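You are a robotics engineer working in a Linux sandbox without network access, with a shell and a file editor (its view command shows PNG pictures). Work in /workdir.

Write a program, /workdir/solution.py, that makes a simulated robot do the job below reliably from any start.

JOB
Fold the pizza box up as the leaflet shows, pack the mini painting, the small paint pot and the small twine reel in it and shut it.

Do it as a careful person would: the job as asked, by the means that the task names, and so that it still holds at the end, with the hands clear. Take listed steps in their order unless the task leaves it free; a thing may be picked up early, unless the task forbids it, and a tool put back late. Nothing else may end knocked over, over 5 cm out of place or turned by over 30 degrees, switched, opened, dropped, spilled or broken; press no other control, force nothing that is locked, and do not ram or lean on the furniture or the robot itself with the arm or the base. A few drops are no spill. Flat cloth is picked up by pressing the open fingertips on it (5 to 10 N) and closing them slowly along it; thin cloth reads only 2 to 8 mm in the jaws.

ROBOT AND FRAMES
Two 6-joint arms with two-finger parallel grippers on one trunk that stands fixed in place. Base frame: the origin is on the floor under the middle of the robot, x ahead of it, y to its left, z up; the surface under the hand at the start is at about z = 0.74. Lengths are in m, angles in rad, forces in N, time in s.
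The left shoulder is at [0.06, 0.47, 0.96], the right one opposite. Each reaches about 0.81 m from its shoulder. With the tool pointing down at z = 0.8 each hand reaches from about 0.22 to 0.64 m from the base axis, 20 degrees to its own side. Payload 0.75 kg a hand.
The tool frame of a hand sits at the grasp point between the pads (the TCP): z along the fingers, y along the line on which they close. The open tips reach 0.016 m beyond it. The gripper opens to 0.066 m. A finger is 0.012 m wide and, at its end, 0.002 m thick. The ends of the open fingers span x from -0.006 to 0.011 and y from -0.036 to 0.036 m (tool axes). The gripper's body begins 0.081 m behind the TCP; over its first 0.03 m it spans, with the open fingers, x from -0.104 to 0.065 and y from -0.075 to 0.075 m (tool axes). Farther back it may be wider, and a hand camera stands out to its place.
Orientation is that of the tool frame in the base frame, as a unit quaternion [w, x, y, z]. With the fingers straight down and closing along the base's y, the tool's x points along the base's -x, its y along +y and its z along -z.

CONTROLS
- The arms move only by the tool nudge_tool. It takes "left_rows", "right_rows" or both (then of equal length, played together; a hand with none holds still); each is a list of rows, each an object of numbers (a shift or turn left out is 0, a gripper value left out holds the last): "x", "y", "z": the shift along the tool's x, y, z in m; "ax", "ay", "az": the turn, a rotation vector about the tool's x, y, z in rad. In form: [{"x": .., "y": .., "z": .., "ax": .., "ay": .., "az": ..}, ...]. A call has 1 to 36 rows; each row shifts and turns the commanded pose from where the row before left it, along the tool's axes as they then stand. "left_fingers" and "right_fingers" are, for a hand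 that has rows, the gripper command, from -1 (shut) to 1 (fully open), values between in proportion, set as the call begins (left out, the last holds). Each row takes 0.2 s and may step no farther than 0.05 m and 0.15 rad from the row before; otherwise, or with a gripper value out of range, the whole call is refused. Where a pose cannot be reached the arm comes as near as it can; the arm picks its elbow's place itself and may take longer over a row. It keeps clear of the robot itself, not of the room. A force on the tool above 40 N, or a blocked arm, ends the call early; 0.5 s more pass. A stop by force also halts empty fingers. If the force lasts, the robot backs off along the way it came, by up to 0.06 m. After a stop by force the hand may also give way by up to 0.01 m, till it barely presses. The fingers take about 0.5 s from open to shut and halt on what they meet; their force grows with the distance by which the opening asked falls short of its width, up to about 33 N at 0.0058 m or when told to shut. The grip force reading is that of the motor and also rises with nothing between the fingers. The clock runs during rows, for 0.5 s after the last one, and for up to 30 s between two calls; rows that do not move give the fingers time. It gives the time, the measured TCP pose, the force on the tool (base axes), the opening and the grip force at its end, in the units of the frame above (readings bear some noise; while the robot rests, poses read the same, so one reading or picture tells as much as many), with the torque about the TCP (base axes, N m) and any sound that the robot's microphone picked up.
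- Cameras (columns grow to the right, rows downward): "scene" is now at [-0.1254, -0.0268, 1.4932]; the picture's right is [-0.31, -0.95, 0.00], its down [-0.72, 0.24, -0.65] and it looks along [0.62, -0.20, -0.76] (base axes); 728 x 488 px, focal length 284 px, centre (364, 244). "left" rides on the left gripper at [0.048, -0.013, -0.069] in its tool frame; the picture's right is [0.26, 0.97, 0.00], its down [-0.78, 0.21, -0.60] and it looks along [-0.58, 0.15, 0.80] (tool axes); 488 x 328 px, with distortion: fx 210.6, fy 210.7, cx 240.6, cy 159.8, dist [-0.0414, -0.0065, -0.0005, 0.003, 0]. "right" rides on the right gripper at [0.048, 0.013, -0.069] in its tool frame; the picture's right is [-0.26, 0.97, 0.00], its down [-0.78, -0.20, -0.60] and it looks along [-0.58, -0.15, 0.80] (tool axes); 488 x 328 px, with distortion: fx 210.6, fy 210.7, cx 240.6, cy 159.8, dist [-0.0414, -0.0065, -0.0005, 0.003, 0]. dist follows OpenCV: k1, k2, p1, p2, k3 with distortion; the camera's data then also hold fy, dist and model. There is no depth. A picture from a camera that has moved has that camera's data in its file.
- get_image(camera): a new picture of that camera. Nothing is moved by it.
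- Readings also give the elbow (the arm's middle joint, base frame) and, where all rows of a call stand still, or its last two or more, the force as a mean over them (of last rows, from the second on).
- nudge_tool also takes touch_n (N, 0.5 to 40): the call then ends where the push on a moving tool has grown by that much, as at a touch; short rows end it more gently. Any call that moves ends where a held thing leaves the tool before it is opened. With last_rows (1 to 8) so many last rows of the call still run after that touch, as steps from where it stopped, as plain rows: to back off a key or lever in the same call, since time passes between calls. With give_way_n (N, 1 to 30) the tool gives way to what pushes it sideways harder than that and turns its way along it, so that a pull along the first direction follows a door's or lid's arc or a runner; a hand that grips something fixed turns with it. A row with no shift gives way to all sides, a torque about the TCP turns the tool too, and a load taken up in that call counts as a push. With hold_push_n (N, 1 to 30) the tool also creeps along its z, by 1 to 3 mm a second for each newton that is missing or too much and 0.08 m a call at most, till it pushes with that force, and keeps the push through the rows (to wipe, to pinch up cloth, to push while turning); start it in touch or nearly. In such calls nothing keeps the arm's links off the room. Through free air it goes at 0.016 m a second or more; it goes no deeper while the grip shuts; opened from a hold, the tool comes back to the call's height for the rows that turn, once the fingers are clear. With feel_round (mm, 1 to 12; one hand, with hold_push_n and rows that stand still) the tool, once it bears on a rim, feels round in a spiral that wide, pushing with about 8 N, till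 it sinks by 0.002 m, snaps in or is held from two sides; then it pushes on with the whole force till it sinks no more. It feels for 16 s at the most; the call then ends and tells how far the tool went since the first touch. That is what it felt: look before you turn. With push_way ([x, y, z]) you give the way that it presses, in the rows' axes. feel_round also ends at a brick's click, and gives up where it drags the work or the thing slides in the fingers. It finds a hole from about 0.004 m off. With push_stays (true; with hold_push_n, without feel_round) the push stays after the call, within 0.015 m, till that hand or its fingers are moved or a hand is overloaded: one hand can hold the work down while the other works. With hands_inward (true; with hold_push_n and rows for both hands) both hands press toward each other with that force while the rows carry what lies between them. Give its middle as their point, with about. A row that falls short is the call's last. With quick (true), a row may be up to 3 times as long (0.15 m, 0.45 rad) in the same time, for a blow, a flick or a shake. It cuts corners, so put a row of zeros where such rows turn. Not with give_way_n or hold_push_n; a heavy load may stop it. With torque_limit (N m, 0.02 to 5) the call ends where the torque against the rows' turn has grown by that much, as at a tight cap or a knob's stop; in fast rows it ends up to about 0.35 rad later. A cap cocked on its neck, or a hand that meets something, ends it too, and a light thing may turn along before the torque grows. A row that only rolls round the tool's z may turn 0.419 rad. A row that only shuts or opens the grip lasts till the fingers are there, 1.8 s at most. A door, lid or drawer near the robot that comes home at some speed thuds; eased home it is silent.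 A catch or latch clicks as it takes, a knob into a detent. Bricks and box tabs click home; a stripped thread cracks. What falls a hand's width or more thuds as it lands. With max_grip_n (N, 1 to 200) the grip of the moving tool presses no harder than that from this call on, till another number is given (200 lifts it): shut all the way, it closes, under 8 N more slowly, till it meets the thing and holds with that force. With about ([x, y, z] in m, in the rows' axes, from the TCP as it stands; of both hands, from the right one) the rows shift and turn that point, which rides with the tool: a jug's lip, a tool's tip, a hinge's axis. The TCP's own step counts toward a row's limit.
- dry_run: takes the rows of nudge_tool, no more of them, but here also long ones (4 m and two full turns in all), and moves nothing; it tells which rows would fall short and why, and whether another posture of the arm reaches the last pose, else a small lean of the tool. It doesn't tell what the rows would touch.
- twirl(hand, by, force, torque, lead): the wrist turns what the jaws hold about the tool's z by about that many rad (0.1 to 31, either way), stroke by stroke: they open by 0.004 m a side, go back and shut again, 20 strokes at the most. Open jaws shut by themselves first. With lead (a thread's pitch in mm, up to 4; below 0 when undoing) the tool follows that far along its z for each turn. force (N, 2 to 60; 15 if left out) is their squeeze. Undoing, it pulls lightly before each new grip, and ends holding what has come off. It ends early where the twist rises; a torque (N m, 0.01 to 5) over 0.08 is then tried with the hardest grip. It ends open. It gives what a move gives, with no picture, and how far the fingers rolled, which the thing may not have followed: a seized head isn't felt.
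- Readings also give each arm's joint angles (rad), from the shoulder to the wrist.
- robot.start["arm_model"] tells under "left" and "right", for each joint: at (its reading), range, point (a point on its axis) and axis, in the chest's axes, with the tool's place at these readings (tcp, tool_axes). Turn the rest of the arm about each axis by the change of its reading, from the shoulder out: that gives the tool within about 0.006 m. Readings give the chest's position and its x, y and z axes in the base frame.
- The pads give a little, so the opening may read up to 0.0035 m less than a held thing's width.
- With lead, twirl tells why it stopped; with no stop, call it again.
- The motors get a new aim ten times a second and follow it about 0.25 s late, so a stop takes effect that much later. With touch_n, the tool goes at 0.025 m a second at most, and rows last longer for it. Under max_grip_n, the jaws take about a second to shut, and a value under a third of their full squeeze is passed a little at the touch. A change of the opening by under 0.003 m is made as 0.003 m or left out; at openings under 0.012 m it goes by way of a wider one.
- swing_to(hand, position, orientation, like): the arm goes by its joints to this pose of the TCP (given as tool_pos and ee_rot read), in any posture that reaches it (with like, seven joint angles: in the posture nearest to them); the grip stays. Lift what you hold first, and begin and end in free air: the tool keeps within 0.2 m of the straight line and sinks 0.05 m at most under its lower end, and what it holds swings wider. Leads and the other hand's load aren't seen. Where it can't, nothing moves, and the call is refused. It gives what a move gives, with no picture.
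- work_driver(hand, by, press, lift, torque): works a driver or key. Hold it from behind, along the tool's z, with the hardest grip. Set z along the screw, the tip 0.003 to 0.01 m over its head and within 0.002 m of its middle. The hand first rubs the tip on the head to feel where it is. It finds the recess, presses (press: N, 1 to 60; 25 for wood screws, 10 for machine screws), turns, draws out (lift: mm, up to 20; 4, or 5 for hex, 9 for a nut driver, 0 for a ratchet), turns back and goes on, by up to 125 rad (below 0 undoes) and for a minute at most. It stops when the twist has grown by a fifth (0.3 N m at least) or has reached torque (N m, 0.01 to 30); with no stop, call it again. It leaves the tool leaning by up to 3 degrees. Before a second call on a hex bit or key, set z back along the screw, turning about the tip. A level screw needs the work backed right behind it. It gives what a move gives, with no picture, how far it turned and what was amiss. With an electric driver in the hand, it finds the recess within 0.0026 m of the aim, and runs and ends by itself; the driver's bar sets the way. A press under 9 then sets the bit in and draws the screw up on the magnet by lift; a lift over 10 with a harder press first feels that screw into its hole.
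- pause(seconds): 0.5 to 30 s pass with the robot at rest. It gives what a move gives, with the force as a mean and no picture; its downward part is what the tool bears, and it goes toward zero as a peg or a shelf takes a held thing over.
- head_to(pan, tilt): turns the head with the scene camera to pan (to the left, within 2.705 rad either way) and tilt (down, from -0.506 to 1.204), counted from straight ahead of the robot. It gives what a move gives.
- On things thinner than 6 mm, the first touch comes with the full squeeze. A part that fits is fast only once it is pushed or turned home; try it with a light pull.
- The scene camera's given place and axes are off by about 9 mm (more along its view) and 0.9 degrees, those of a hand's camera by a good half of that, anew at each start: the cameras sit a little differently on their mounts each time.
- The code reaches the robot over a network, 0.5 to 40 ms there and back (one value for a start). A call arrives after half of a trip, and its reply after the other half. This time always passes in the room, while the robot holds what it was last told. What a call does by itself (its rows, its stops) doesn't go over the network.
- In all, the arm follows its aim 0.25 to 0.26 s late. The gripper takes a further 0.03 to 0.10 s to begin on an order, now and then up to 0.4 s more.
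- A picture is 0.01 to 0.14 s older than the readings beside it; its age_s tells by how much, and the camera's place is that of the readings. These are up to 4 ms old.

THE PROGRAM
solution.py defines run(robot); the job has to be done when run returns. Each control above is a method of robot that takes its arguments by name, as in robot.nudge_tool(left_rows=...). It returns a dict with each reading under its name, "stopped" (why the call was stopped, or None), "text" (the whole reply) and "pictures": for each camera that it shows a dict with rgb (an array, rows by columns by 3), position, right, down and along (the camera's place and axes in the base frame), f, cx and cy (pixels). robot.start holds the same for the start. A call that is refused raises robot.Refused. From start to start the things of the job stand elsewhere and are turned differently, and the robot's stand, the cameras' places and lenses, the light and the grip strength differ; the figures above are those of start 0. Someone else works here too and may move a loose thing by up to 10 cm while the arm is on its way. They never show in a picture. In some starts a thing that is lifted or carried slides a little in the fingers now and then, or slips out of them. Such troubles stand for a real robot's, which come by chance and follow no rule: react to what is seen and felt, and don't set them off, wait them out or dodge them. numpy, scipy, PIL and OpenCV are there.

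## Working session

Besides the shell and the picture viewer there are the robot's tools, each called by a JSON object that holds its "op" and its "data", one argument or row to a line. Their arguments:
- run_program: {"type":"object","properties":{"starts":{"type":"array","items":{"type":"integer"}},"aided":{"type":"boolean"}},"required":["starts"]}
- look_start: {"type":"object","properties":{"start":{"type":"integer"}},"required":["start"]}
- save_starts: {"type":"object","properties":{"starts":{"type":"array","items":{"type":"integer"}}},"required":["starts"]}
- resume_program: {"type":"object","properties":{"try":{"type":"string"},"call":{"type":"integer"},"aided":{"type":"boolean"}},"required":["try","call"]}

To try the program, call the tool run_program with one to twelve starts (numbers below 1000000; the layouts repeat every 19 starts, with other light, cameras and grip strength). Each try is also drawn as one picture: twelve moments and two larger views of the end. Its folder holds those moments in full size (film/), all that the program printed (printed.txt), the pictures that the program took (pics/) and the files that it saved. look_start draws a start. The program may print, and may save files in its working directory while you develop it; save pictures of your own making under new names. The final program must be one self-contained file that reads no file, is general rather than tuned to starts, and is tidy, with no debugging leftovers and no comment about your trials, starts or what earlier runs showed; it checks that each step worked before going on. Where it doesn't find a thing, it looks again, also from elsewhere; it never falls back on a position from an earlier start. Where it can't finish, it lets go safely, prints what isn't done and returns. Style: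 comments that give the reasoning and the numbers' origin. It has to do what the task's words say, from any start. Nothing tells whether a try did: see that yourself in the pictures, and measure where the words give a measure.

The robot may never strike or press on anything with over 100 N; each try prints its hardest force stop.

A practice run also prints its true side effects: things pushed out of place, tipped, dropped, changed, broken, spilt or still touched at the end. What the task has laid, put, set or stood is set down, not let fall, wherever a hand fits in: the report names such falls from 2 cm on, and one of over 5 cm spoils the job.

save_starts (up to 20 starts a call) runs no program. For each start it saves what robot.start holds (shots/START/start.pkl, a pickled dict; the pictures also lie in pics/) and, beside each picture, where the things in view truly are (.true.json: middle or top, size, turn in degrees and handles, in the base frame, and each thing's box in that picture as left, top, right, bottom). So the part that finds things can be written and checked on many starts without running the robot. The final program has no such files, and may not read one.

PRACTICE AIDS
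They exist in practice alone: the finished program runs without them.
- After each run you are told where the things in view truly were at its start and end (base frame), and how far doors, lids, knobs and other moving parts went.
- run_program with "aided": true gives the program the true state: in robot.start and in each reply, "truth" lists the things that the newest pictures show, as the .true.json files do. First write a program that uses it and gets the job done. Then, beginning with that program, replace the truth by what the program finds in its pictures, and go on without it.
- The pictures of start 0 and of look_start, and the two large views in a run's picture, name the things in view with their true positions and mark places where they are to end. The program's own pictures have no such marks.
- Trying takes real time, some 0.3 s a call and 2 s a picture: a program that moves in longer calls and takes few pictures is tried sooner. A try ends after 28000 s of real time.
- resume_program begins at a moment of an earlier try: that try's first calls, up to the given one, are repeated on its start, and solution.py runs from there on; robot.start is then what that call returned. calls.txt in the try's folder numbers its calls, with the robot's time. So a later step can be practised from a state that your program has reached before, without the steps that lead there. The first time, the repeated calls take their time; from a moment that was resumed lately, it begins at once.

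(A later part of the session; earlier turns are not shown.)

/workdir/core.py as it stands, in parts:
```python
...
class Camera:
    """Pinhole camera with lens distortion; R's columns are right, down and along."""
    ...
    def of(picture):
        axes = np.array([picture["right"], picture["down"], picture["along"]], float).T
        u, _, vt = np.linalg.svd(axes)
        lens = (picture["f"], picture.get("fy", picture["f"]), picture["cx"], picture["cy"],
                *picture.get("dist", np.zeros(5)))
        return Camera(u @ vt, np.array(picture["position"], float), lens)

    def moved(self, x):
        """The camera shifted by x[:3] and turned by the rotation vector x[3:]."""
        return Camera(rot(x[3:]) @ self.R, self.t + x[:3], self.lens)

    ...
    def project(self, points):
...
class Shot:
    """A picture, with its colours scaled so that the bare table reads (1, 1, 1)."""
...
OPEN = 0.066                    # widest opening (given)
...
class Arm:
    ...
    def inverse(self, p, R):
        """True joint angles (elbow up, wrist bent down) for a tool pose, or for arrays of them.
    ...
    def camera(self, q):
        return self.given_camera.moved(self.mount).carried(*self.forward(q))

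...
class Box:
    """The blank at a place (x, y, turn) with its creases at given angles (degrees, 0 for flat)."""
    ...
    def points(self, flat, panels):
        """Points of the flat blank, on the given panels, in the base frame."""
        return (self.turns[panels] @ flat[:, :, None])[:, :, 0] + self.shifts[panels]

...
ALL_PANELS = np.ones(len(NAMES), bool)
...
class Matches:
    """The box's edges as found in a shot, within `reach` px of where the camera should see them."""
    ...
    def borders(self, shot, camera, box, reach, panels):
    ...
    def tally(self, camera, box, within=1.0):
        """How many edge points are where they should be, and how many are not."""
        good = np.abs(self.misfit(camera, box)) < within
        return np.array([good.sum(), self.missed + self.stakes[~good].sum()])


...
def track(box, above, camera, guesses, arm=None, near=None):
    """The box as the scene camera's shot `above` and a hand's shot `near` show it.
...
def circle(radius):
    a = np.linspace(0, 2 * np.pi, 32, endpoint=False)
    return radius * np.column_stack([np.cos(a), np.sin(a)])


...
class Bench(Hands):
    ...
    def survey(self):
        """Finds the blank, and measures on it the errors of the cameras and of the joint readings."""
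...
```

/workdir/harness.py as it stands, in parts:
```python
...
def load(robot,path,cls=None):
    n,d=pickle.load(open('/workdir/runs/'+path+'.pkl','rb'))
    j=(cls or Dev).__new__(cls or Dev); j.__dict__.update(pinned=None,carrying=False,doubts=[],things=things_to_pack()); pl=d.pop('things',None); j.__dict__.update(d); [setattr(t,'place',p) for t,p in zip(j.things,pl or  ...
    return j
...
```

View /workdir/tmp/a.png

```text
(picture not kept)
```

```bash
cd /workdir && cat src/f_fold.py
```

```text
# ---------------------------------------------------------------- folding

# The creases spring back: bent to an angle they come to rest at about 0.55 of it, less 5 degrees.
# So each has to be bent nearly double to stay upright.

FLAT = 4        # degrees below which a panel's edge is as good as on the table


class Pinch:
    """Folds a panel up with one hand: one fingertip pins the card inside the crease, the other takes the edge.

    The hand tilts about the inner fingertip. Lengths are in mm, angles in degrees."""

    # Where to take each panel: a point of its crease, the way to its edge, and its width.
    PANELS = {"far side": ((91.6, 0, 3), U, 48), "near side": ((-91.6, 0, 3), -U, 48),
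              "far wing": ((87, -250, 3), U, 40), "near wing": ((-87, -250, 3), -U, 40),
              "flap": ((0, -327.4, 3), -V, 40.2)}

    def __init__(self, bench, name, side):
        self.bench, self.arm, self.side = bench, bench.right, side
        self.crease, self.out, self.length = self.PANELS[name]
        self.anchor = self.inside(18)
        self.tilt, self.eased = 0.0, 0.0

    def inside(self, by):
        return self.crease - self.out * (by + 2)        # the fingertip is 2 mm thick

    def pose(self, tilt, width, force=(0, 0, 0), anchor=None):
        R = tool_axes(self.out * sind(tilt) - UP * cosd(tilt), -self.side * (self.out * cosd(tilt) + UP * sind(tilt)))
        at = self.anchor if anchor is None else anchor
        return Pose(at, R, finger(self.side, (width + 4) * MM), force, width * MM)

    def extremes(self):
        near, far = self.inside(13), self.inside(self.length + 2)
        return [self.pose(0, 66, anchor=near), self.pose(-4, 66, anchor=near), self.pose(25, 50, anchor=near),
                self.pose(50, 50, anchor=near), self.pose(50, 15, anchor=near), self.pose(36, 20, anchor=far)]

    @property
    def width(self):
        return self.arm.width / MM

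    def land(self, inside, tilt, width, force):
        self.anchor, self.tilt, self.eased = self.inside(inside), tilt, 0.0
        pose = self.pose(tilt, width)
        self.bench.follow(self.arm, [pose.at_height(70), pose.at_height(9)], pose.width, max_grip_n=200)
        self.bench.push(self.arm, [pose.but(force=-UP * f) for f in np.linspace(3, 0.7 * force, 3)], most=26)
        self.settle()

    def settle(self):
        """Takes the spot that the inner fingertip has come to as its own."""
        self.anchor = self.bench.landed(self.arm, self.pose(self.tilt, self.width), 4).at

    def step(self, tilt, width, opening, grip, down, inward=0.0, rate=5.0, rows=1, most=31):
        """Tilts on, `rate` degrees a row, while the inner fingertip stays pressed on its spot.

        width is what the jaws are expected to come to, opening what they are told."""
        # A call ends at a force reading of 40 N, so press less while it is over 31.
        excess = self.arm.force - 31
        self.eased = max(0.0, self.eased + (excess if excess > 0 else excess / 2))
        force = -UP * max(8, down - self.eased) - self.out * inward
        rows = max(rows, int(abs(tilt - self.tilt) / rate) + 1)
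        widths = np.linspace(self.width if abs(width - self.width) <= 5 else width, width, rows + 1)[1:]
        poses = [self.pose(t, w, force) for t, w in zip(np.linspace(self.tilt, tilt, rows + 1)[1:], widths)]
        self.tilt = tilt
        self.bench.push(self.arm, poses, None if opening is None else opening * MM, most, max_grip_n=grip)

    def catch(self, angle, inside, down):
        """Lands astride the panel and closes lightly on its edge."""
        reach = self.length * cosd(angle)
        inside = min(inside, 63 - reach)
        width, tilt = inside + reach, -1.0
        self.land(inside, -3.6 if angle < FLAT else tilt, min(66, width + 4.5), down)
        if angle < FLAT:
            # Both fingertips bear now, one on the card and one on the table: ease the outer one
            # off the table, or it would stick there.
            inner, outer = (self.bench.where(self.arm, finger(s * self.side, self.arm.width)) for s in (1, -1))
            tilt = np.degrees((outer[2] - inner[2]) / self.width) + 0.45
            self.step(tilt, self.width, None, 200, down, rows=2)
        self.step(tilt, width, width - 8, 9, down, 2, rows=3)
        self.settle()

    def loosen(self, angle, inside, grip):
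        """From flat the edge comes along only by friction on the pad's very tip.

        That takes a squeeze of some 20 N, which the inner finger holds only if it presses with all it may."""
        self.catch(angle, inside, 26)
        self.step(self.tilt + 0.3, self.width, None, 9, 33, 3, rows=2, most=42)
        self.step(self.tilt, self.width - 1, self.width - 8, grip, 33, 0.3 * grip, rows=2, most=42)
        for tilt, down in ((5, 33), (11, 33), (17, 30), (23, 27)):
            self.step(tilt, self.width - 0.4, None, grip, down, 0.3 * grip, rate=2.0, most=42)

    def lift(self, angle):
        """With the edge some way up the pad a light squeeze will do; more would push the card through."""
        self.catch(angle, 18, 24)
        inside = np.clip(self.width - self.length * cosd(angle), 0, 20)
        for tilt in (16, 32, 48):
            drop = min(inside * sind(tilt) + self.length * sind(angle), self.length)
            width = inside * cosd(tilt) + np.sqrt(self.length ** 2 - drop ** 2) - 2
            self.step(tilt, width, width - 8, 9, 24, 3, rate=2.5)

    def close_on(self, angle, most_tilt, upto):
        """With the panel's edge well up the outer pad, closing the jaws bends it on."""
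        inside = min(self.length + 2, 60 - self.length * cosd(angle))
        self.land(inside, 0, 66, 17)
        last = None
        angles = np.arange(angle + 8, upto + 0.1)
        for a in angles:
            tilt = np.clip(a - (78 if angle < 60 else 88), 0, most_tilt)
            # The opening at which the pad touches the edge, or its tip the panel's face.
            width = ((self.length * cosd(a) + inside) * cosd(tilt) + (self.length * sind(a) - 1.5) * sind(tilt)
                     + 1.5 * sind(a - tilt))
            if a - tilt > 85:
                width = max(width, (inside * sind(a) + 1.5 * (1 + cosd(a))) / sind(a - tilt))
            if last is None or tilt - last[0] >= 16 or last[1] - width >= 8 or a == angles[-1]:
                last = (tilt, width)
                self.step(tilt, max(width, self.width - 9), max(0, width - 1), 12, 17, 2)

    def fold(self, angle, upto):
        self.close_on(angle, 50, upto)

    def flatten(self, angle, tilt):
        """With the inner finger beyond the panel's reach, the outer one lays it down; the less tilt, the flatter."""
        self.close_on(angle, 36, 150)
        for t in np.linspace(36, tilt, int((36 - tilt) / 11) + 2):
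            self.step(t, 20, 20, 200, 24, 3)

    def leave(self):
        """Lets the panel spring back slowly, so that it does not fling the box, and lifts the hand."""
        tilt, width = self.tilt, self.width
        n = int((66 - width) / 8) + 1
        for k in range(n + 1):
            now = width + (66 - width) * k / n
            with contextlib.suppress(Stopped):
                self.step(tilt * (1 - k / n), now, now if k else None, 12, 12)
        self.bench.withdraw(self.arm, OPEN)


def toward(angle):
    """The direction in the box's (v, z) plane at an angle from v."""
    return np.array([0, cosd(angle), sind(angle)])


def on_roll(front, rolled, out):
    """The point `out` mm from the roll on the inner wall's outside, the roll's two creases sharing `rolled`."""
    return (np.array([0, 96.4, 1.5]) + 48.2 * toward(front) + 6 * toward(front + rolled / 2)
            + out * toward(front + rolled) + 1.5 * toward(front + rolled - 90))


def on_lid(back, lid, out, off=0.0):
    """The point `out` mm from the lid's crease and `off` mm from the card's middle toward its outside."""
    return (np.array([0, -96.5, 1.5]) + 48 * toward(180 - back) + out * toward(180 - back - lid)
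            + off * toward(270 - back - lid))


def pitched(axis):
    """A tool that closes in the box's (v, z) plane, its body lying toward(axis) from its tips."""
    return tool_axes(-toward(axis), toward(axis - 90))


SINGLE_WALL, DOUBLE_WALL = 0.0055, 0.013    # the jaws read 8 mm on the rolled front wall: the bounds of that


class Folder(Bench):
    """The leaflet's steps. Each is tried, looked at, and tried again where it fell short."""

    def fold_up(self, name, least, upto=141):
        """Steps 2 and 6: a side wall, wing or flap, till it rests at `least` degrees or more."""
        pinches = [Pinch(self, name, side) for side in (1, -1)]
        flattest = 16 if name.endswith("side") else 22      # tilts of the hand that bend either to about 150 degrees
        # A wing's angle is seen only roughly: however it looks, it is laid flat once, and twice if that is cut short.
        owed = 2 * name.endswith("wing")
        holds = itertools.cycle(((18, 19), (18, 16), (12, 21), (18, 23), (12, 14)))
        stalled = False
        for _ in range(24):
            if self.box[name] >= least and owed <= 0:
                return
            pinch = pinches[self.prepare([[(self.right, p.extremes())] for p in pinches], -0.015 * pinches[0].out)]
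            angle = self.box[name]
            with contextlib.suppress(Stopped):
                if angle < FLAT:
                    pinch.loosen(angle, *next(holds))
                elif angle < 21 or stalled and angle < min(45, least - 10):
                    pinch.lift(angle)
                elif angle < 62:
                    pinch.fold(angle, upto)
                else:
                    owed -= 1
                    pinch.flatten(min(angle, 85), flattest)
                    owed = 0
            pinch.leave()
            ears = [name.split()[0] + end + " ear" for end in (" front", " back") if name.endswith("side")]
            # A side wall that is laid right down presses its ears against the bottom and bends them outward.
            self.look(self.right, [{name: a, **dict.fromkeys(ears, b)} for a in range(0, 118, 3)
                                   for b in ((0, -10, -20) if a > 65 and ears else (0,))])
            # On a low panel the edge may stick to the pad, so that closing the jaws only pushes the card through.
            stalled = not stalled and self.box[name] < angle + 8
            if 21 <= angle < 62:
                upto = min(141, upto + 8)
            elif angle >= 62 and self.box[name] < least:
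                flattest = max(5, flattest - 8)
        raise Stuck("the %s does not stay up" % name)

    def fold_ear(self, side, end):
        """Step 3: one finger sweeps the ear round, then the jaws squeeze it against the side wall.

        The left hand pins the front of the blank, or the box would just turn."""
        name, arm = "%s %s ear" % (side, end), self.right
        s, e = 1 if side == "far" else -1, 1 if end == "front" else -1
        lean = 20 * (e > 0)     # the front ears are at the end of the arm's reach

        def pose(inward, beyond, z, width, out=0, yaw=0.0, force=0):
            """The outer fingertip, counted from the ear's crease; it pushes square to the ear."""
            at = (s * (91.7 - inward), e * (92.9 + beyond + (46 - z) * 0.7 * np.tan(np.radians(lean))), z)
            closing = rot_z(np.radians(s * e * yaw * (lean + 4))) @ U * e
            return Pose(at, leaning(s * out, -e * lean, closing), finger(s * e, width * MM),
                        force * unit([-s * beyond, -e * inward, 0]), width * MM)

        # Pushed near its top, the ear tips the side wall over and digs its lower corner into the card.
        # So the finger leans outward and turns with the ear, to touch it with its tip alone.
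        behind = [pose(-50, 10, 14, 66), pose(-36, 30, 13, 66, 4, 0.5), pose(-14, 45, 12, 66, 10, 1)]
        sweep = [pose(-14, 45, 12, 40, 10, 1, 1), pose(10, 48, 12, 40, 10, 1, 4), pose(26, 38, 14, 40, 10, 0.7, 5),
                 pose(30, 22, 18, 40, 5, 0.2, 6), pose(24, 4, 20, 40, force=6)]
        # Nearly shut, the jaws come out past the ear's face, so that the inner finger gets behind it.
        round_it = [([pose(16, 4, 20, 26)], 0.017),
                    ([pose(14, 4, 20, 12), pose(12, 20, 20, 12), pose(0, 21, 20, 12)], 0.017),
                    ([pose(-32, 21, 20, 56)], 0.022), ([pose(-32, 0, 20, 56), pose(-28, -30, 20, 56)], 0.01)]
        pins = [Pose((0, 185, 3), leaning(-10, lean, (-0.35, 1, 0)), width=0.0) for lean in (28, 38)]
        extremes = [behind[0], behind[2], sweep[2], round_it[2][0][0], round_it[3][0][1]]
        for _ in range(5):
            pin = pins[self.prepare([[(self.left, [pin]), (arm, extremes)] for pin in pins])]
            with contextlib.suppress(Stopped):
                self.hold_down(self.left, pin, 21)
                self.follow(arm, behind, OPEN, 0.01)
                self.push(arm, blended(sweep, 0.007) + sweep[-1:], 0.04)
                for poses, step in round_it:
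                    self.follow(arm, poses, poses[0].width, step)
                self.grip(arm, 0.014 * (end == "front"), max_grip_n=10)
                self.grip(arm, 0.056, max_grip_n=200)
                self.follow(arm, [pose(-30, 22, 20, 56)])
            self.withdraw(arm, 0.056)
            self.withdraw(self.left)
            self.look(arm, [{name: a} for a in range(-45, 130, 4)])
            if self.box[name] > 72:
                return
        raise Stuck("the %s does not stay in" % name)

    def look_at_front(self):
        self.look(self.left, [{"front": front, "top": rolled * 0.55, "inner": rolled * 0.45}
                              for front in range(0, 96, 6) for rolled in (0, 10, 20, 32, 46, 62, 80, 100, 125, 175)
                              if rolled <= 2 * front + 10])

    def pin_floor(self):
        return Pose((0, -65, 3), leaning(0, -30, U), width=0.0)

    def raise_front(self):
        """Step 4. The right hand tips the box up by a side wall, so that a finger of the left gets under the front."""
        right, left = self.right, self.left

        def finger_at(u, points):
            return [Pose((u, v, z), leaning(-10, 30, V), finger(1, OPEN)) for _, v, z in points]

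        under = [(0, 215, 10), (0, 204, 3), (0, 191, 3), on_roll(10, 15, 40)]
        lift = [on_roll(front, 24, 40) for front in (30, 50, 70, 80)]
        away = lift[2:0:-1] + [(0, 170, 70), (0, 185, 80), (0, 185, 110)]
        clamps = [Pose((s * 91.6, -25, 28), leaning(0, -25, closing), width=0.045)
                  for s in (-1, 1) for closing in (U, -U)]
        extremes = [under[0], under[2], lift[-1]]
        for _ in range(6):
            if self.box["front"] > 28:
                return
            # Close to the wall that is held, the finger does not tip the box over.
            clamp = clamps[self.prepare([[(right, [clamp]), (left, finger_at(0.7 * clamp.at[0], extremes))]
                                         for clamp in clamps])]
            u = 0.7 * clamp.at[0]
            with contextlib.suppress(Stopped):
                self.clamp(right, clamp, 26)
                self.follow(right, [clamp.but(clamp.at + 22 * UP)] * 2, step=0.008)
                self.follow(left, finger_at(u, under), OPEN, 0.007)
                self.follow(right, [clamp] * 2, step=0.008)
                self.follow(left, finger_at(u, lift), step=0.008)
                self.follow(left, finger_at(u, away))
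            self.withdraw(left)
            self.withdraw(right, 0.04)
            self.look_at_front()
        raise Stuck("the front wall does not come up")

    def roll_front(self):
        """Step 5: one finger leads the inner wall over and down, and the jaws close it on the front wall."""
        arm = self.left

        def leading(front, rolled, out, lean, width, off=0):
            return Pose(on_roll(front, rolled, out) + off * toward(front + rolled - 90), leaning(-5, lean, V),
                        finger(-1, width * MM), width=width * MM)

        def closing(v, z, lean, width, down):
            return Pose((0, v, z), leaning(-5, lean, V), finger(1, max(width, 9) * MM), (0, 0, -down), width * MM)

        # The roll presses the ears down and so draws the side walls upright, but only while the front
        # wall does not bear on them: the outer finger lets that lean back by 5 degrees at first.
        # The inner finger stays on the inner wall's face till that is 60 degrees down, or its edge would
        # jam on the pad; then it takes the edge itself, for the tabs drag on the bottom.
        over = [closing(*step) for step in ((104, 43, 19, 50, 3), (104, 38, 16, 45, 5), (103.5, 36, 10, 41, 7),
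                                            (103, 33, 5, 36, 8), (101.5, 27, 0, 32, 8), (100, 19, 0, 28, 8),
                                            (99.5, 12, 0, 28, 7))]
        for _ in range(7):
            if self.heard.count("click") >= 2:
                self.box = self.box.bent({"front": 90, "top": 81, "inner": 98, "far side": 89, "near side": 89,
                                          "far front ear": 90, "near front ear": 90})
                return
            front, rolled = self.box["front"], min(self.box["top"] + self.box["inner"], 115)
            if rolled < 45:
                start = leading(front, rolled + 5, 42, 40, 56, off=15)
                up = [leading(max(a, front), max(b, rolled), 42, lean, 56) for a, b, lean in
                      ((55, 22, 40), (72, 28, 35), (86, 35, 30), (86, 60, 22))]
            else:       # once it has been bent, the inner wall no longer drags the front wall up
                start = leading(front, rolled, 36, np.clip(195 - front - rolled, 15, 48), 60, off=15)
                up = [leading(a, rolled, 36, np.clip(195 - a - rolled, 15, 48), 48) for a in np.linspace(front, 83, 4)]
            # The finger comes in aslant, to get past the panel's edge to its underside.
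            extremes = [start.but(start.at + (0, 22, 30)), start, over[0], over[4], closing(99, 5, 0, 9, 0)]
            self.prepare([[(self.right, [self.pin_floor()]), (arm, extremes)]])
            with contextlib.suppress(Stopped):
                self.hold_down(self.right, self.pin_floor(), 20)
                self.follow(arm, [start], start.width)
                self.follow(arm, up, up[0].width, 0.008)
                for each in over[0 if rolled < 70 else 2:]:
                    self.push(arm, [each] * 2, each.width, max_grip_n=200)
                    # Forced down on an ear that is not in its place, the inner wall would lever the roll open.
                    if each.at[2] < 35 and self.where(arm, each.point)[2] > each.at[2] + 8:
                        raise Stopped("the inner wall lies on an ear")
                for gap in (27, 23, 23):
                    for each in (closing(99, 4.5, 0, gap, 8), closing(99, 5, 0, 19, 0), closing(99, 6, 0, 0, -1)):
                        self.push(arm, [each] * (2 if each.width else 4), each.width)
                    if not DOUBLE_WALL < arm.width < 0.024:
                        break
                if SINGLE_WALL < arm.width < DOUBLE_WALL:
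                    self.click_home()
            self.let_go_of_front()
            if self.heard.count("click") < 2:
                self.look_at_front()
        raise Stuck("the inner wall does not click home")

    def click_home(self):
        """The tabs go into their slots when the pads, squeezing the double wall, are pushed down along it."""
        arm = self.left
        for u, grip in ((0, 20), (0, 17), (0, 24), (25, 24), (-25, 24), (0, 30)):
            astride = Pose((u, 93.5, 24), leaning(-5, 0, V), width=0.016)
            self.grip(arm, astride.width)
            self.follow(arm, [astride, astride], step=0.006)
            self.grip(arm, 0.0, max_grip_n=grip)
            self.grip(arm, 0.0)
            for force, rows in ((16, 3), (30, 3), (8, 2)):
                self.push(arm, [astride.but(astride.at - 12 * UP, -UP * force)] * rows, most=36)
            if self.heard.count("click") >= 2:
                return

    def let_go_of_front(self):
        if self.left.width < DOUBLE_WALL:
            self.withdraw(self.left, 0.03)
        else:       # the inner wall will spring back: make room for it
            with contextlib.suppress(Stopped):
                self.follow(self.left, [Pose((0, 76, max(20, self.where(self.left)[2])), leaning(-5, 0, V))], OPEN)
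            self.withdraw(self.left, OPEN, 125)     # unrolled, the wall stands 105 mm high
        self.withdraw(self.right)

    def look_at_lid(self, flaps):
        self.look(None, [{"back": back, "lid": lid, "flap": flap}
                         for back in range(0, 93, 6) for lid in range(0, min(back + 13, 97), 6)
                         for flap in ([88] if back + lid > 165 else flaps)])

    def raise_back(self):
        """Step 7, while the left hand pins the bottom: the right lifts the lid by its flap, then forks it over."""
        arm = self.right
        pin = Pose((0, 10, 3), leaning(0, 35, V), width=0.0)

        def by_flap(back, out=20):
            flap = 180 - back - self.box["flap"]
            return Pose(on_lid(back, 0, 183 + min(4, 0.15 * back)) + out * toward(flap),
                        pitched(flap + min(12, 0.3 * back)), width=0.04)

        def fork(back, lid, out, off, axis):
            return Pose(on_lid(back, lid, out, off), pitched(axis), finger(-1, OPEN))

        up_and_down = [by_flap(a) for a in np.r_[np.linspace(5, 58, 11), np.linspace(53, 18, 7)]]
        over = [fork(*step) for step in ((35, 3, 165, 2, 145), (55, 7, 162, 2, 135), (70, 10, 160, 2, 120),
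                                         (85, 15, 160, 2, 100), (90, 33, 160, 2, 82))]
        back_again = [fork(*step) for step in ((85, 15, 160, 2, 100), (60, 12, 160, 2, 122), (38, 10, 165, 5, 138),
                                               (38, 10, 225, 5, 138))]
        for _ in range(6):
            back, lid = self.box["back"], self.box["lid"]
            if back + lid > 35:
                return
            if back + lid < 9:
                self.prepare([[(self.left, [pin]), (arm, [by_flap(0, 70), by_flap(0), by_flap(58)])]])
                with contextlib.suppress(Stopped):
                    self.hold_down(self.left, pin, 15)
                    self.follow(arm, [by_flap(0, 70), by_flap(0)], 0.04)
                    self.grip(arm, 0.0, max_grip_n=20)
                    self.follow(arm, up_and_down, step=0.02)
                    self.grip(arm, 0.04, max_grip_n=200)
                    self.follow(arm, [by_flap(18, 75)], step=0.02)
            else:
                under = [fork(back, lid, *step) for step in
                         ((215, -90, 110), (225, -20, 125), (205, 15, 135), (168, 12, 140))]
                self.prepare([[(self.left, [pin]), (arm, under[:2] + over[::2])]])
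                with contextlib.suppress(Stopped):
                    self.hold_down(self.left, pin, 15)
                    self.follow(arm, under, OPEN, 0.02)
                    self.follow(arm, over + back_again)
            self.withdraw(arm, max(0.04, arm.width))
            self.withdraw(self.left)
            self.look_at_lid([self.box["flap"]])
        raise Stuck("the back wall does not stay up")

    def lid_angle(self):
        """The angle at which the right hand holds the lid, as seen from above; if that is not clear, as meant."""
        guesses = [{"back": back, "lid": lid} for back in (84, 90) for lid in range(52, 90, 3)]
        box, _, share = track(self.box, *self.from_above(), guesses)
        return box["back"] + box["lid"] - 90 if share > 0.7 else self.box["lid"]

    def shut_lid(self):
        """Step 8. The right hand lays the lid down with one finger while its other backs the box.

        The left first stops the box from sliding forward, then wipes the flap in behind the front wall.
        The lid has no catch: it holds because the flap springs against the inner wall."""
        right, left = self.right, self.left

        def lean(back, lid, out, off, axis, force=0):
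            return Pose(on_lid(back, lid, out, off), pitched(axis), finger(1, 0.06),
                        force * toward(90 - back - lid), 0.06)

        def press(force, *lids):
            return [lean(90, lid, 52, 2, 170 - 0.7 * lid, force) for lid in lids]

        def backing(v, axis):
            return Pose((0, v, 37), pitched(axis), finger(-1, 0.06), width=0.06)

        def wipe(v, z, tilt, inward=0, down=0):
            """The fingertips' narrow sides; tilted by 11 degrees these stand upright."""
            return Pose((0, v, z), leaning(-3, tilt, -U), np.array([0.008, 0, 0.017]), (0, -inward, -down), 0.04)

        stop = Pose((0, 115, 40), leaning(-5, 55, V), width=0.0)
        # The flap's edge passes the wall's top when the lid is at 77 degrees, and by then has to hang straight down.
        flap_in = [wipe(*step) for step in
                   ((135, 60, 5), (110, 60, 5, 1), (97, 61, 10, 2), (88, 66, 14, 3), (82, 73, 18, 3))]
        flap_down = [flap_in[-1], wipe(82, 60, 24, 4, 1)]
        on_top = wipe(68, 49, 22)
        for _ in range(6):
            back, lid, flap = (self.box[name] for name in ("back", "lid", "flap"))
            if back > 82 and lid > 84:
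                return
            if lid < 25:
                behind = [lean(back, lid, *step) for step in
                          ((235, 70, 150), (215, 45, 150), (130, 30, 155), (105, 15, 160))]
                over = [lean(*step) for step in ((55, 14, 90, 2, 162), (70, 20, 75, 2, 160), (85, 25, 62, 2, 150),
                                                 (90, 35, 55, 2, 142), (90, 48, 52, 2, 136))]
            else:       # a lid that has sprung open is bent already: the lower finger pushes the back wall up
                behind = [backing(-195, 150).hover(), backing(-195, 150)]
                over = [backing(-140, 150), backing(-105, 150), backing(-99, 140)]
            ready = np.clip(81 - 0.225 * flap, 65, 75)      # the flap's edge then stands 30 mm over the fingertips
            self.prepare([[(left, [stop, stop.but((0, 100, 32))]), (left, [flap_in[1], flap_down[1], on_top.hover()]),
                           (right, [behind[0], behind[-1]] + over[::2] + press(0, 90))]])
            with contextlib.suppress(Stopped):
                self.follow(left, [stop.but((0, 112, 32)), stop.but((0, 100, 32))], 0.0, 0.008)
                self.follow(right, behind, 0.06, 0.02)
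                self.follow(right, over)
                _, strain = self.insist(right, press(2, *np.linspace(57, ready, 4)))
                self.follow(left, [stop.but((0, 150, 50)), stop.but((0, 170, 90))], step=0.02)
                self.box = self.box.bent({"back": 90, "lid": ready})
                self.travel(left, left.reach(*wipe(150, 90, 10).tool(self.box.place)), 0.04)
                # So near its crease, a millimetre of the finger's error is a degree of the lid's.
                too_far = self.lid_angle() - ready
                if abs(too_far) > 3:
                    better = press(0, ready - np.clip(too_far, -8, 12))[0]
                    self.play(right, [(right.reach(*better.tool(self.box.place)), strain)] * 2)
                self.follow(left, flap_in[:1], step=0.02)
                self.insist(left, blended(flap_in, 0.006))
                self.push(right, press(9, 72, 75))
                holding_in = self.insist(left, blended(flap_down, 0.005))
                # Fingertips that nothing holds back have slipped over the flap: pressing on would flatten it.
                if self.where(left, on_top.point)[1] > 68:
                    # The flap sticks to the fingertips, but slides down past them while they move sideways.
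                    self.push(right, press(14, 79, 81))
                    for width in (0.064, 0.02, 0.064, 0.04):
                        self.play(left, [holding_in] * 2, width)
                    self.insist(right, press(14, 81))
                    self.follow(left, [wipe(110, 66, 20), wipe(120, 100, 15)])
                    self.insist(right, press(9, 86, 90))
                    self.follow(left, [on_top.at_height(100), on_top.at_height(60)])
                    self.push(left, [on_top.but(force=-UP * down) for down in (4, 8, 8)])
            self.withdraw(left)
            self.withdraw(right)
            for arm in (left, right):
                self.park(arm)
            self.look_at_lid((10, 35, 60))
        raise Stuck("the lid does not stay shut")
```

```bash
cd /workdir && cat src/d_room.py && cat > t1158.py <<'E'
import pickle,json,cv2,numpy as np,sys
from core import *
np.set_printoptions(precision=3,suppress=True)
run='151_start1158'
def pic(f):
    f=f'runs/{run}/pics/{f}.png'; p=json.load(open(f[:-4]+'.json')); p['rgb']=cv2.imread(f)[...,::-1].copy(); return p
n,d=pickle.load(open(f'runs/{run}/survey.pkl','rb'))
arm=d['arms']['right']
def near(f):
    p=pic(f); c=Camera.of(p); R=c.R@arm.given_camera.R.T
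    return Shot('right',p,arm.inverse(c.t-R@arm.given_camera.t,R),OPEN)
G=[{'far side':a} for a in range(0,118,3)]
box=Box([0.37,-0.17,-0.04])
ims=[]
for s,h,g in (('058',None,[]),('062','063',[]),('082','083',G),('101','102',G),('106',None,G),('107',None,G)):
    above=Shot('scene',pic(s+'_scene')); cam=above.given.moved(d['scene_error'])
    nr=h and near(h+'_right')
    b,play,share=track(box,above,cam,g,arm if h else None,nr)
    print(s,b.place,b['far side'],share,play)
    m=Matches(above,cam,b,1.5); print('  scene tally',m.tally(cam,b),'missed',m.missed)
    if h:
        c=arm.camera(nr.joints+arm.usual_offsets+play); m2=Matches(nr,c,b,3); print('  hand tally',m2.tally(c,b),m2.missed)
    k=4; im=cv2.resize(pic(s+'_scene')['rgb'][170:330,250:490,::-1],None,fx=k,fy=k,interpolation=cv2.INTER_CUBIC)
    flat,own,pix,nor,hh,st=m.borders(above,cam,b,1.5,ALL_PANELS)
    at=cam.project(b.points(flat,own)); mis=np.abs(((at-pix)*nor).sum(1))
    for p,h_,s_,e in zip(at,hh,st,mis):
        col=(0,200,0) if h_>0.06 and e<1 else (0,0,255) if s_>0.5 else (255,0,0)
        cv2.circle(im,tuple(np.round((p+0.5-[250,170])*k).astype(int)),2,col,-1)
    ims.append(im)
    if share>0.6: box=b
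cv2.imwrite('tmp/a.png',np.vstack([np.hstack(ims[1:3]),np.hstack(ims[3:5])]))
E
python3 t1158.py
```

```text
# ---------------------------------------------------------------- the things round the box

PLATE_FRONT, PLATE_TOP = 0.18, 0.845    # the robot keeps its hands this clear of its own base plate
TRAY = np.array([0.135, 0.055])         # half length and width
TRAY_TOP = TABLE + 0.025                # with the things on it
# The leaflet is an A3 sheet that leans back by about 30 degrees. On a top view at FIGURES_AT its two
# large pictures of the shut box measure 63 square cm each; they lie this far behind its foot and
# to the left of its middle.
LEAFLET_HALF, LEAFLET_LEAN, LEAFLET_TOP = 0.21, 30, TABLE + 0.265
FIGURES_AT, FIGURE_AREA, FIGURES = TABLE + 0.04, 0.0063, np.array([[0.0351, 0.101], [0.0295, -0.102]])


def rectangle(half):
    return np.array([[1, 1], [1, -1], [-1, -1], [-1, 1]]) * half


def circle(radius):
    a = np.linspace(0, 2 * np.pi, 32, endpoint=False)
    return radius * np.column_stack([np.cos(a), np.sin(a)])


def turned_shapes(polygons, turns, cell, ring):
    """Templates for best_match: the polygons at each of the turns (degrees), with a ring round them."""
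    half = int(max(np.linalg.norm(p, axis=1).max() for p in polygons) / cell) + ring + 2
    return {turn: ringed(drawn([p @ rot_z(turn)[:2, :2].T for p in polygons], cell, half), ring)
            for turn in np.radians(turns)}


def local(points, place):
    """Horizontal coordinates of points in the frame of a thing at place (x, y, turn)."""
    return (points[..., :2] - place[:2]) @ rot_z(place[2])[:2, :2]


class Room:
    """What the hands and the box have to keep clear of, from a scene picture without the arms."""

    CELL = 0.003
    XS, YS = np.arange(0.1, 0.95, CELL), np.arange(-0.9, 0.7, CELL)

    def __init__(self, shot, camera, box):
        view = level_view(shot.rgb, camera, self.XS, self.YS, TABLE + 0.008)
        light, tint = view.mean(-1), tint_of(view)
        # The tray is bluish grey; whatever else is not bare table may be a thing on it.
        bare = (np.abs(tint) < 0.04) & (light > 0.78)
        votes = ((tint < -0.035) & (light > 0.52) & (light < 0.85)) - 1.0 * bare
        tray, fit = best_match(votes, self.XS, self.YS,
                               turned_shapes([rectangle(TRAY)], range(-90, 90, 2), self.CELL, 4))
        self.tray = tray if fit > 0.45 else None
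        self.leaflet = self.find_leaflet(level_view(shot.rgb, camera, self.XS, self.YS, FIGURES_AT))

        # The table, or what is seen of it, ends at the first row or column with no bare spot.
        ends = (bare[:, np.abs(self.YS - box.place[1]) < 0.5].mean(1) < 0.08) & (self.XS < box.place[0])
        self.near_edge = self.XS[np.flatnonzero(ends).max(initial=0)]
        ends = ((light > 0.75)[np.abs(self.XS - 0.4) < 0.12].mean(0) < 0.3) & (self.YS < box.place[1] - 0.3)
        self.right_edge = self.YS[np.flatnonzero(ends).max(initial=0)]

    def find_leaflet(self, view):
        """The middle of the leaflet's foot and its turn, from the two brown spots most like its pictures."""
        _, _, sizes, middles = cv2.connectedComponentsWithStats((tint_of(view) > 0.12).astype(np.uint8))
        spots = middles[:, ::-1] * self.CELL + [self.XS[0], self.YS[0]]
        scales = np.sqrt(sizes[:, 4] / FIGURE_AREA) * self.CELL
        apart = FIGURES[0] - FIGURES[1]
        # Until they are measured, the camera's errors may scale the view by over a tenth, but all of it alike.
        place, least = None, 0.15
        for left, right in itertools.permutations(np.flatnonzero(np.abs(scales - 1) < 0.3), 2):
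            way = spots[left] - spots[right]
            turn = wrap(np.arctan2(*way[::-1]) - np.arctan2(*apart[::-1]))
            unlike = np.ptp([scales[left], scales[right], np.linalg.norm(way) / np.linalg.norm(apart)])
            if unlike < least and abs(turn) < 0.8:
                place, least = np.r_[spots[left] - rot_z(turn)[:2, :2] @ FIGURES[0], turn], unlike
        return place

    def on_table(self, points):
        return np.minimum(points[..., 0] - self.near_edge, points[..., 1] - self.right_edge)

    @staticmethod
    def from_plate(points):
        z = points[..., 2]      # the flat card passes under it
        return np.where(z > TABLE + 0.012, np.maximum(points[..., 0] - PLATE_FRONT, z - PLATE_TOP), 1.0)

    def room_at(self, points, tray=True):
        """How far points are from the base plate, the tray and the leaflet (below 0 inside)."""
        z = points[..., 2]
        tray = np.maximum((np.abs(local(points, self.tray)) - TRAY).max(-1), z - TRAY_TOP) if tray else 1.0
        behind, aside = np.moveaxis(local(points, self.leaflet), -1, 0)
        leaflet = np.maximum((z - TABLE) * sind(LEAFLET_LEAN) - behind * cosd(LEAFLET_LEAN),
                             np.maximum(np.abs(aside) - LEAFLET_HALF, z - LEAFLET_TOP))
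        return np.minimum(self.from_plate(points), np.minimum(tray, leaflet))
058 [ 0.368 -0.16   0.09 ] 0.0 0.8668424522083059 [0. 0. 0. 0. 0. 0.]
  scene tally [262.   38.4] missed 37.4
062 [ 0.368 -0.16   0.09 ] 0.0 0.9086898985443318 [-0.001  0.002  0.    -0.    -0.001  0.001]
  scene tally [298.   38.4] missed 37.4
  hand tally [114.   2.] 1.0
082 [ 0.361 -0.161  0.085] 10.905194410948443 0.8554964539007093 [-0.001  0.001  0.     0.     0.     0.001]
  scene tally [265.   54.2] missed 52.2
  hand tally [123.   8.] 1.0
101 [ 0.359 -0.163  0.038] 83.2552688114811 0.4625322997416021 [-0.001  0.001  0.001 -0.001  0.     0.   ]
  scene tally [169.  153.2] missed 131.2
  hand tally [10.  53.8] 48.8
106 [ 0.345 -0.165  0.084] 36.27688623933198 0.8456299659477866 [0. 0. 0. 0. 0. 0.]
  scene tally [298.   52.4] missed 52.4
107 [ 0.345 -0.164  0.083] 33.12049855813798 0.8561643835616439 [0. 0. 0. 0. 0. 0.]
  scene tally [293.   49.4] missed 49.4
```

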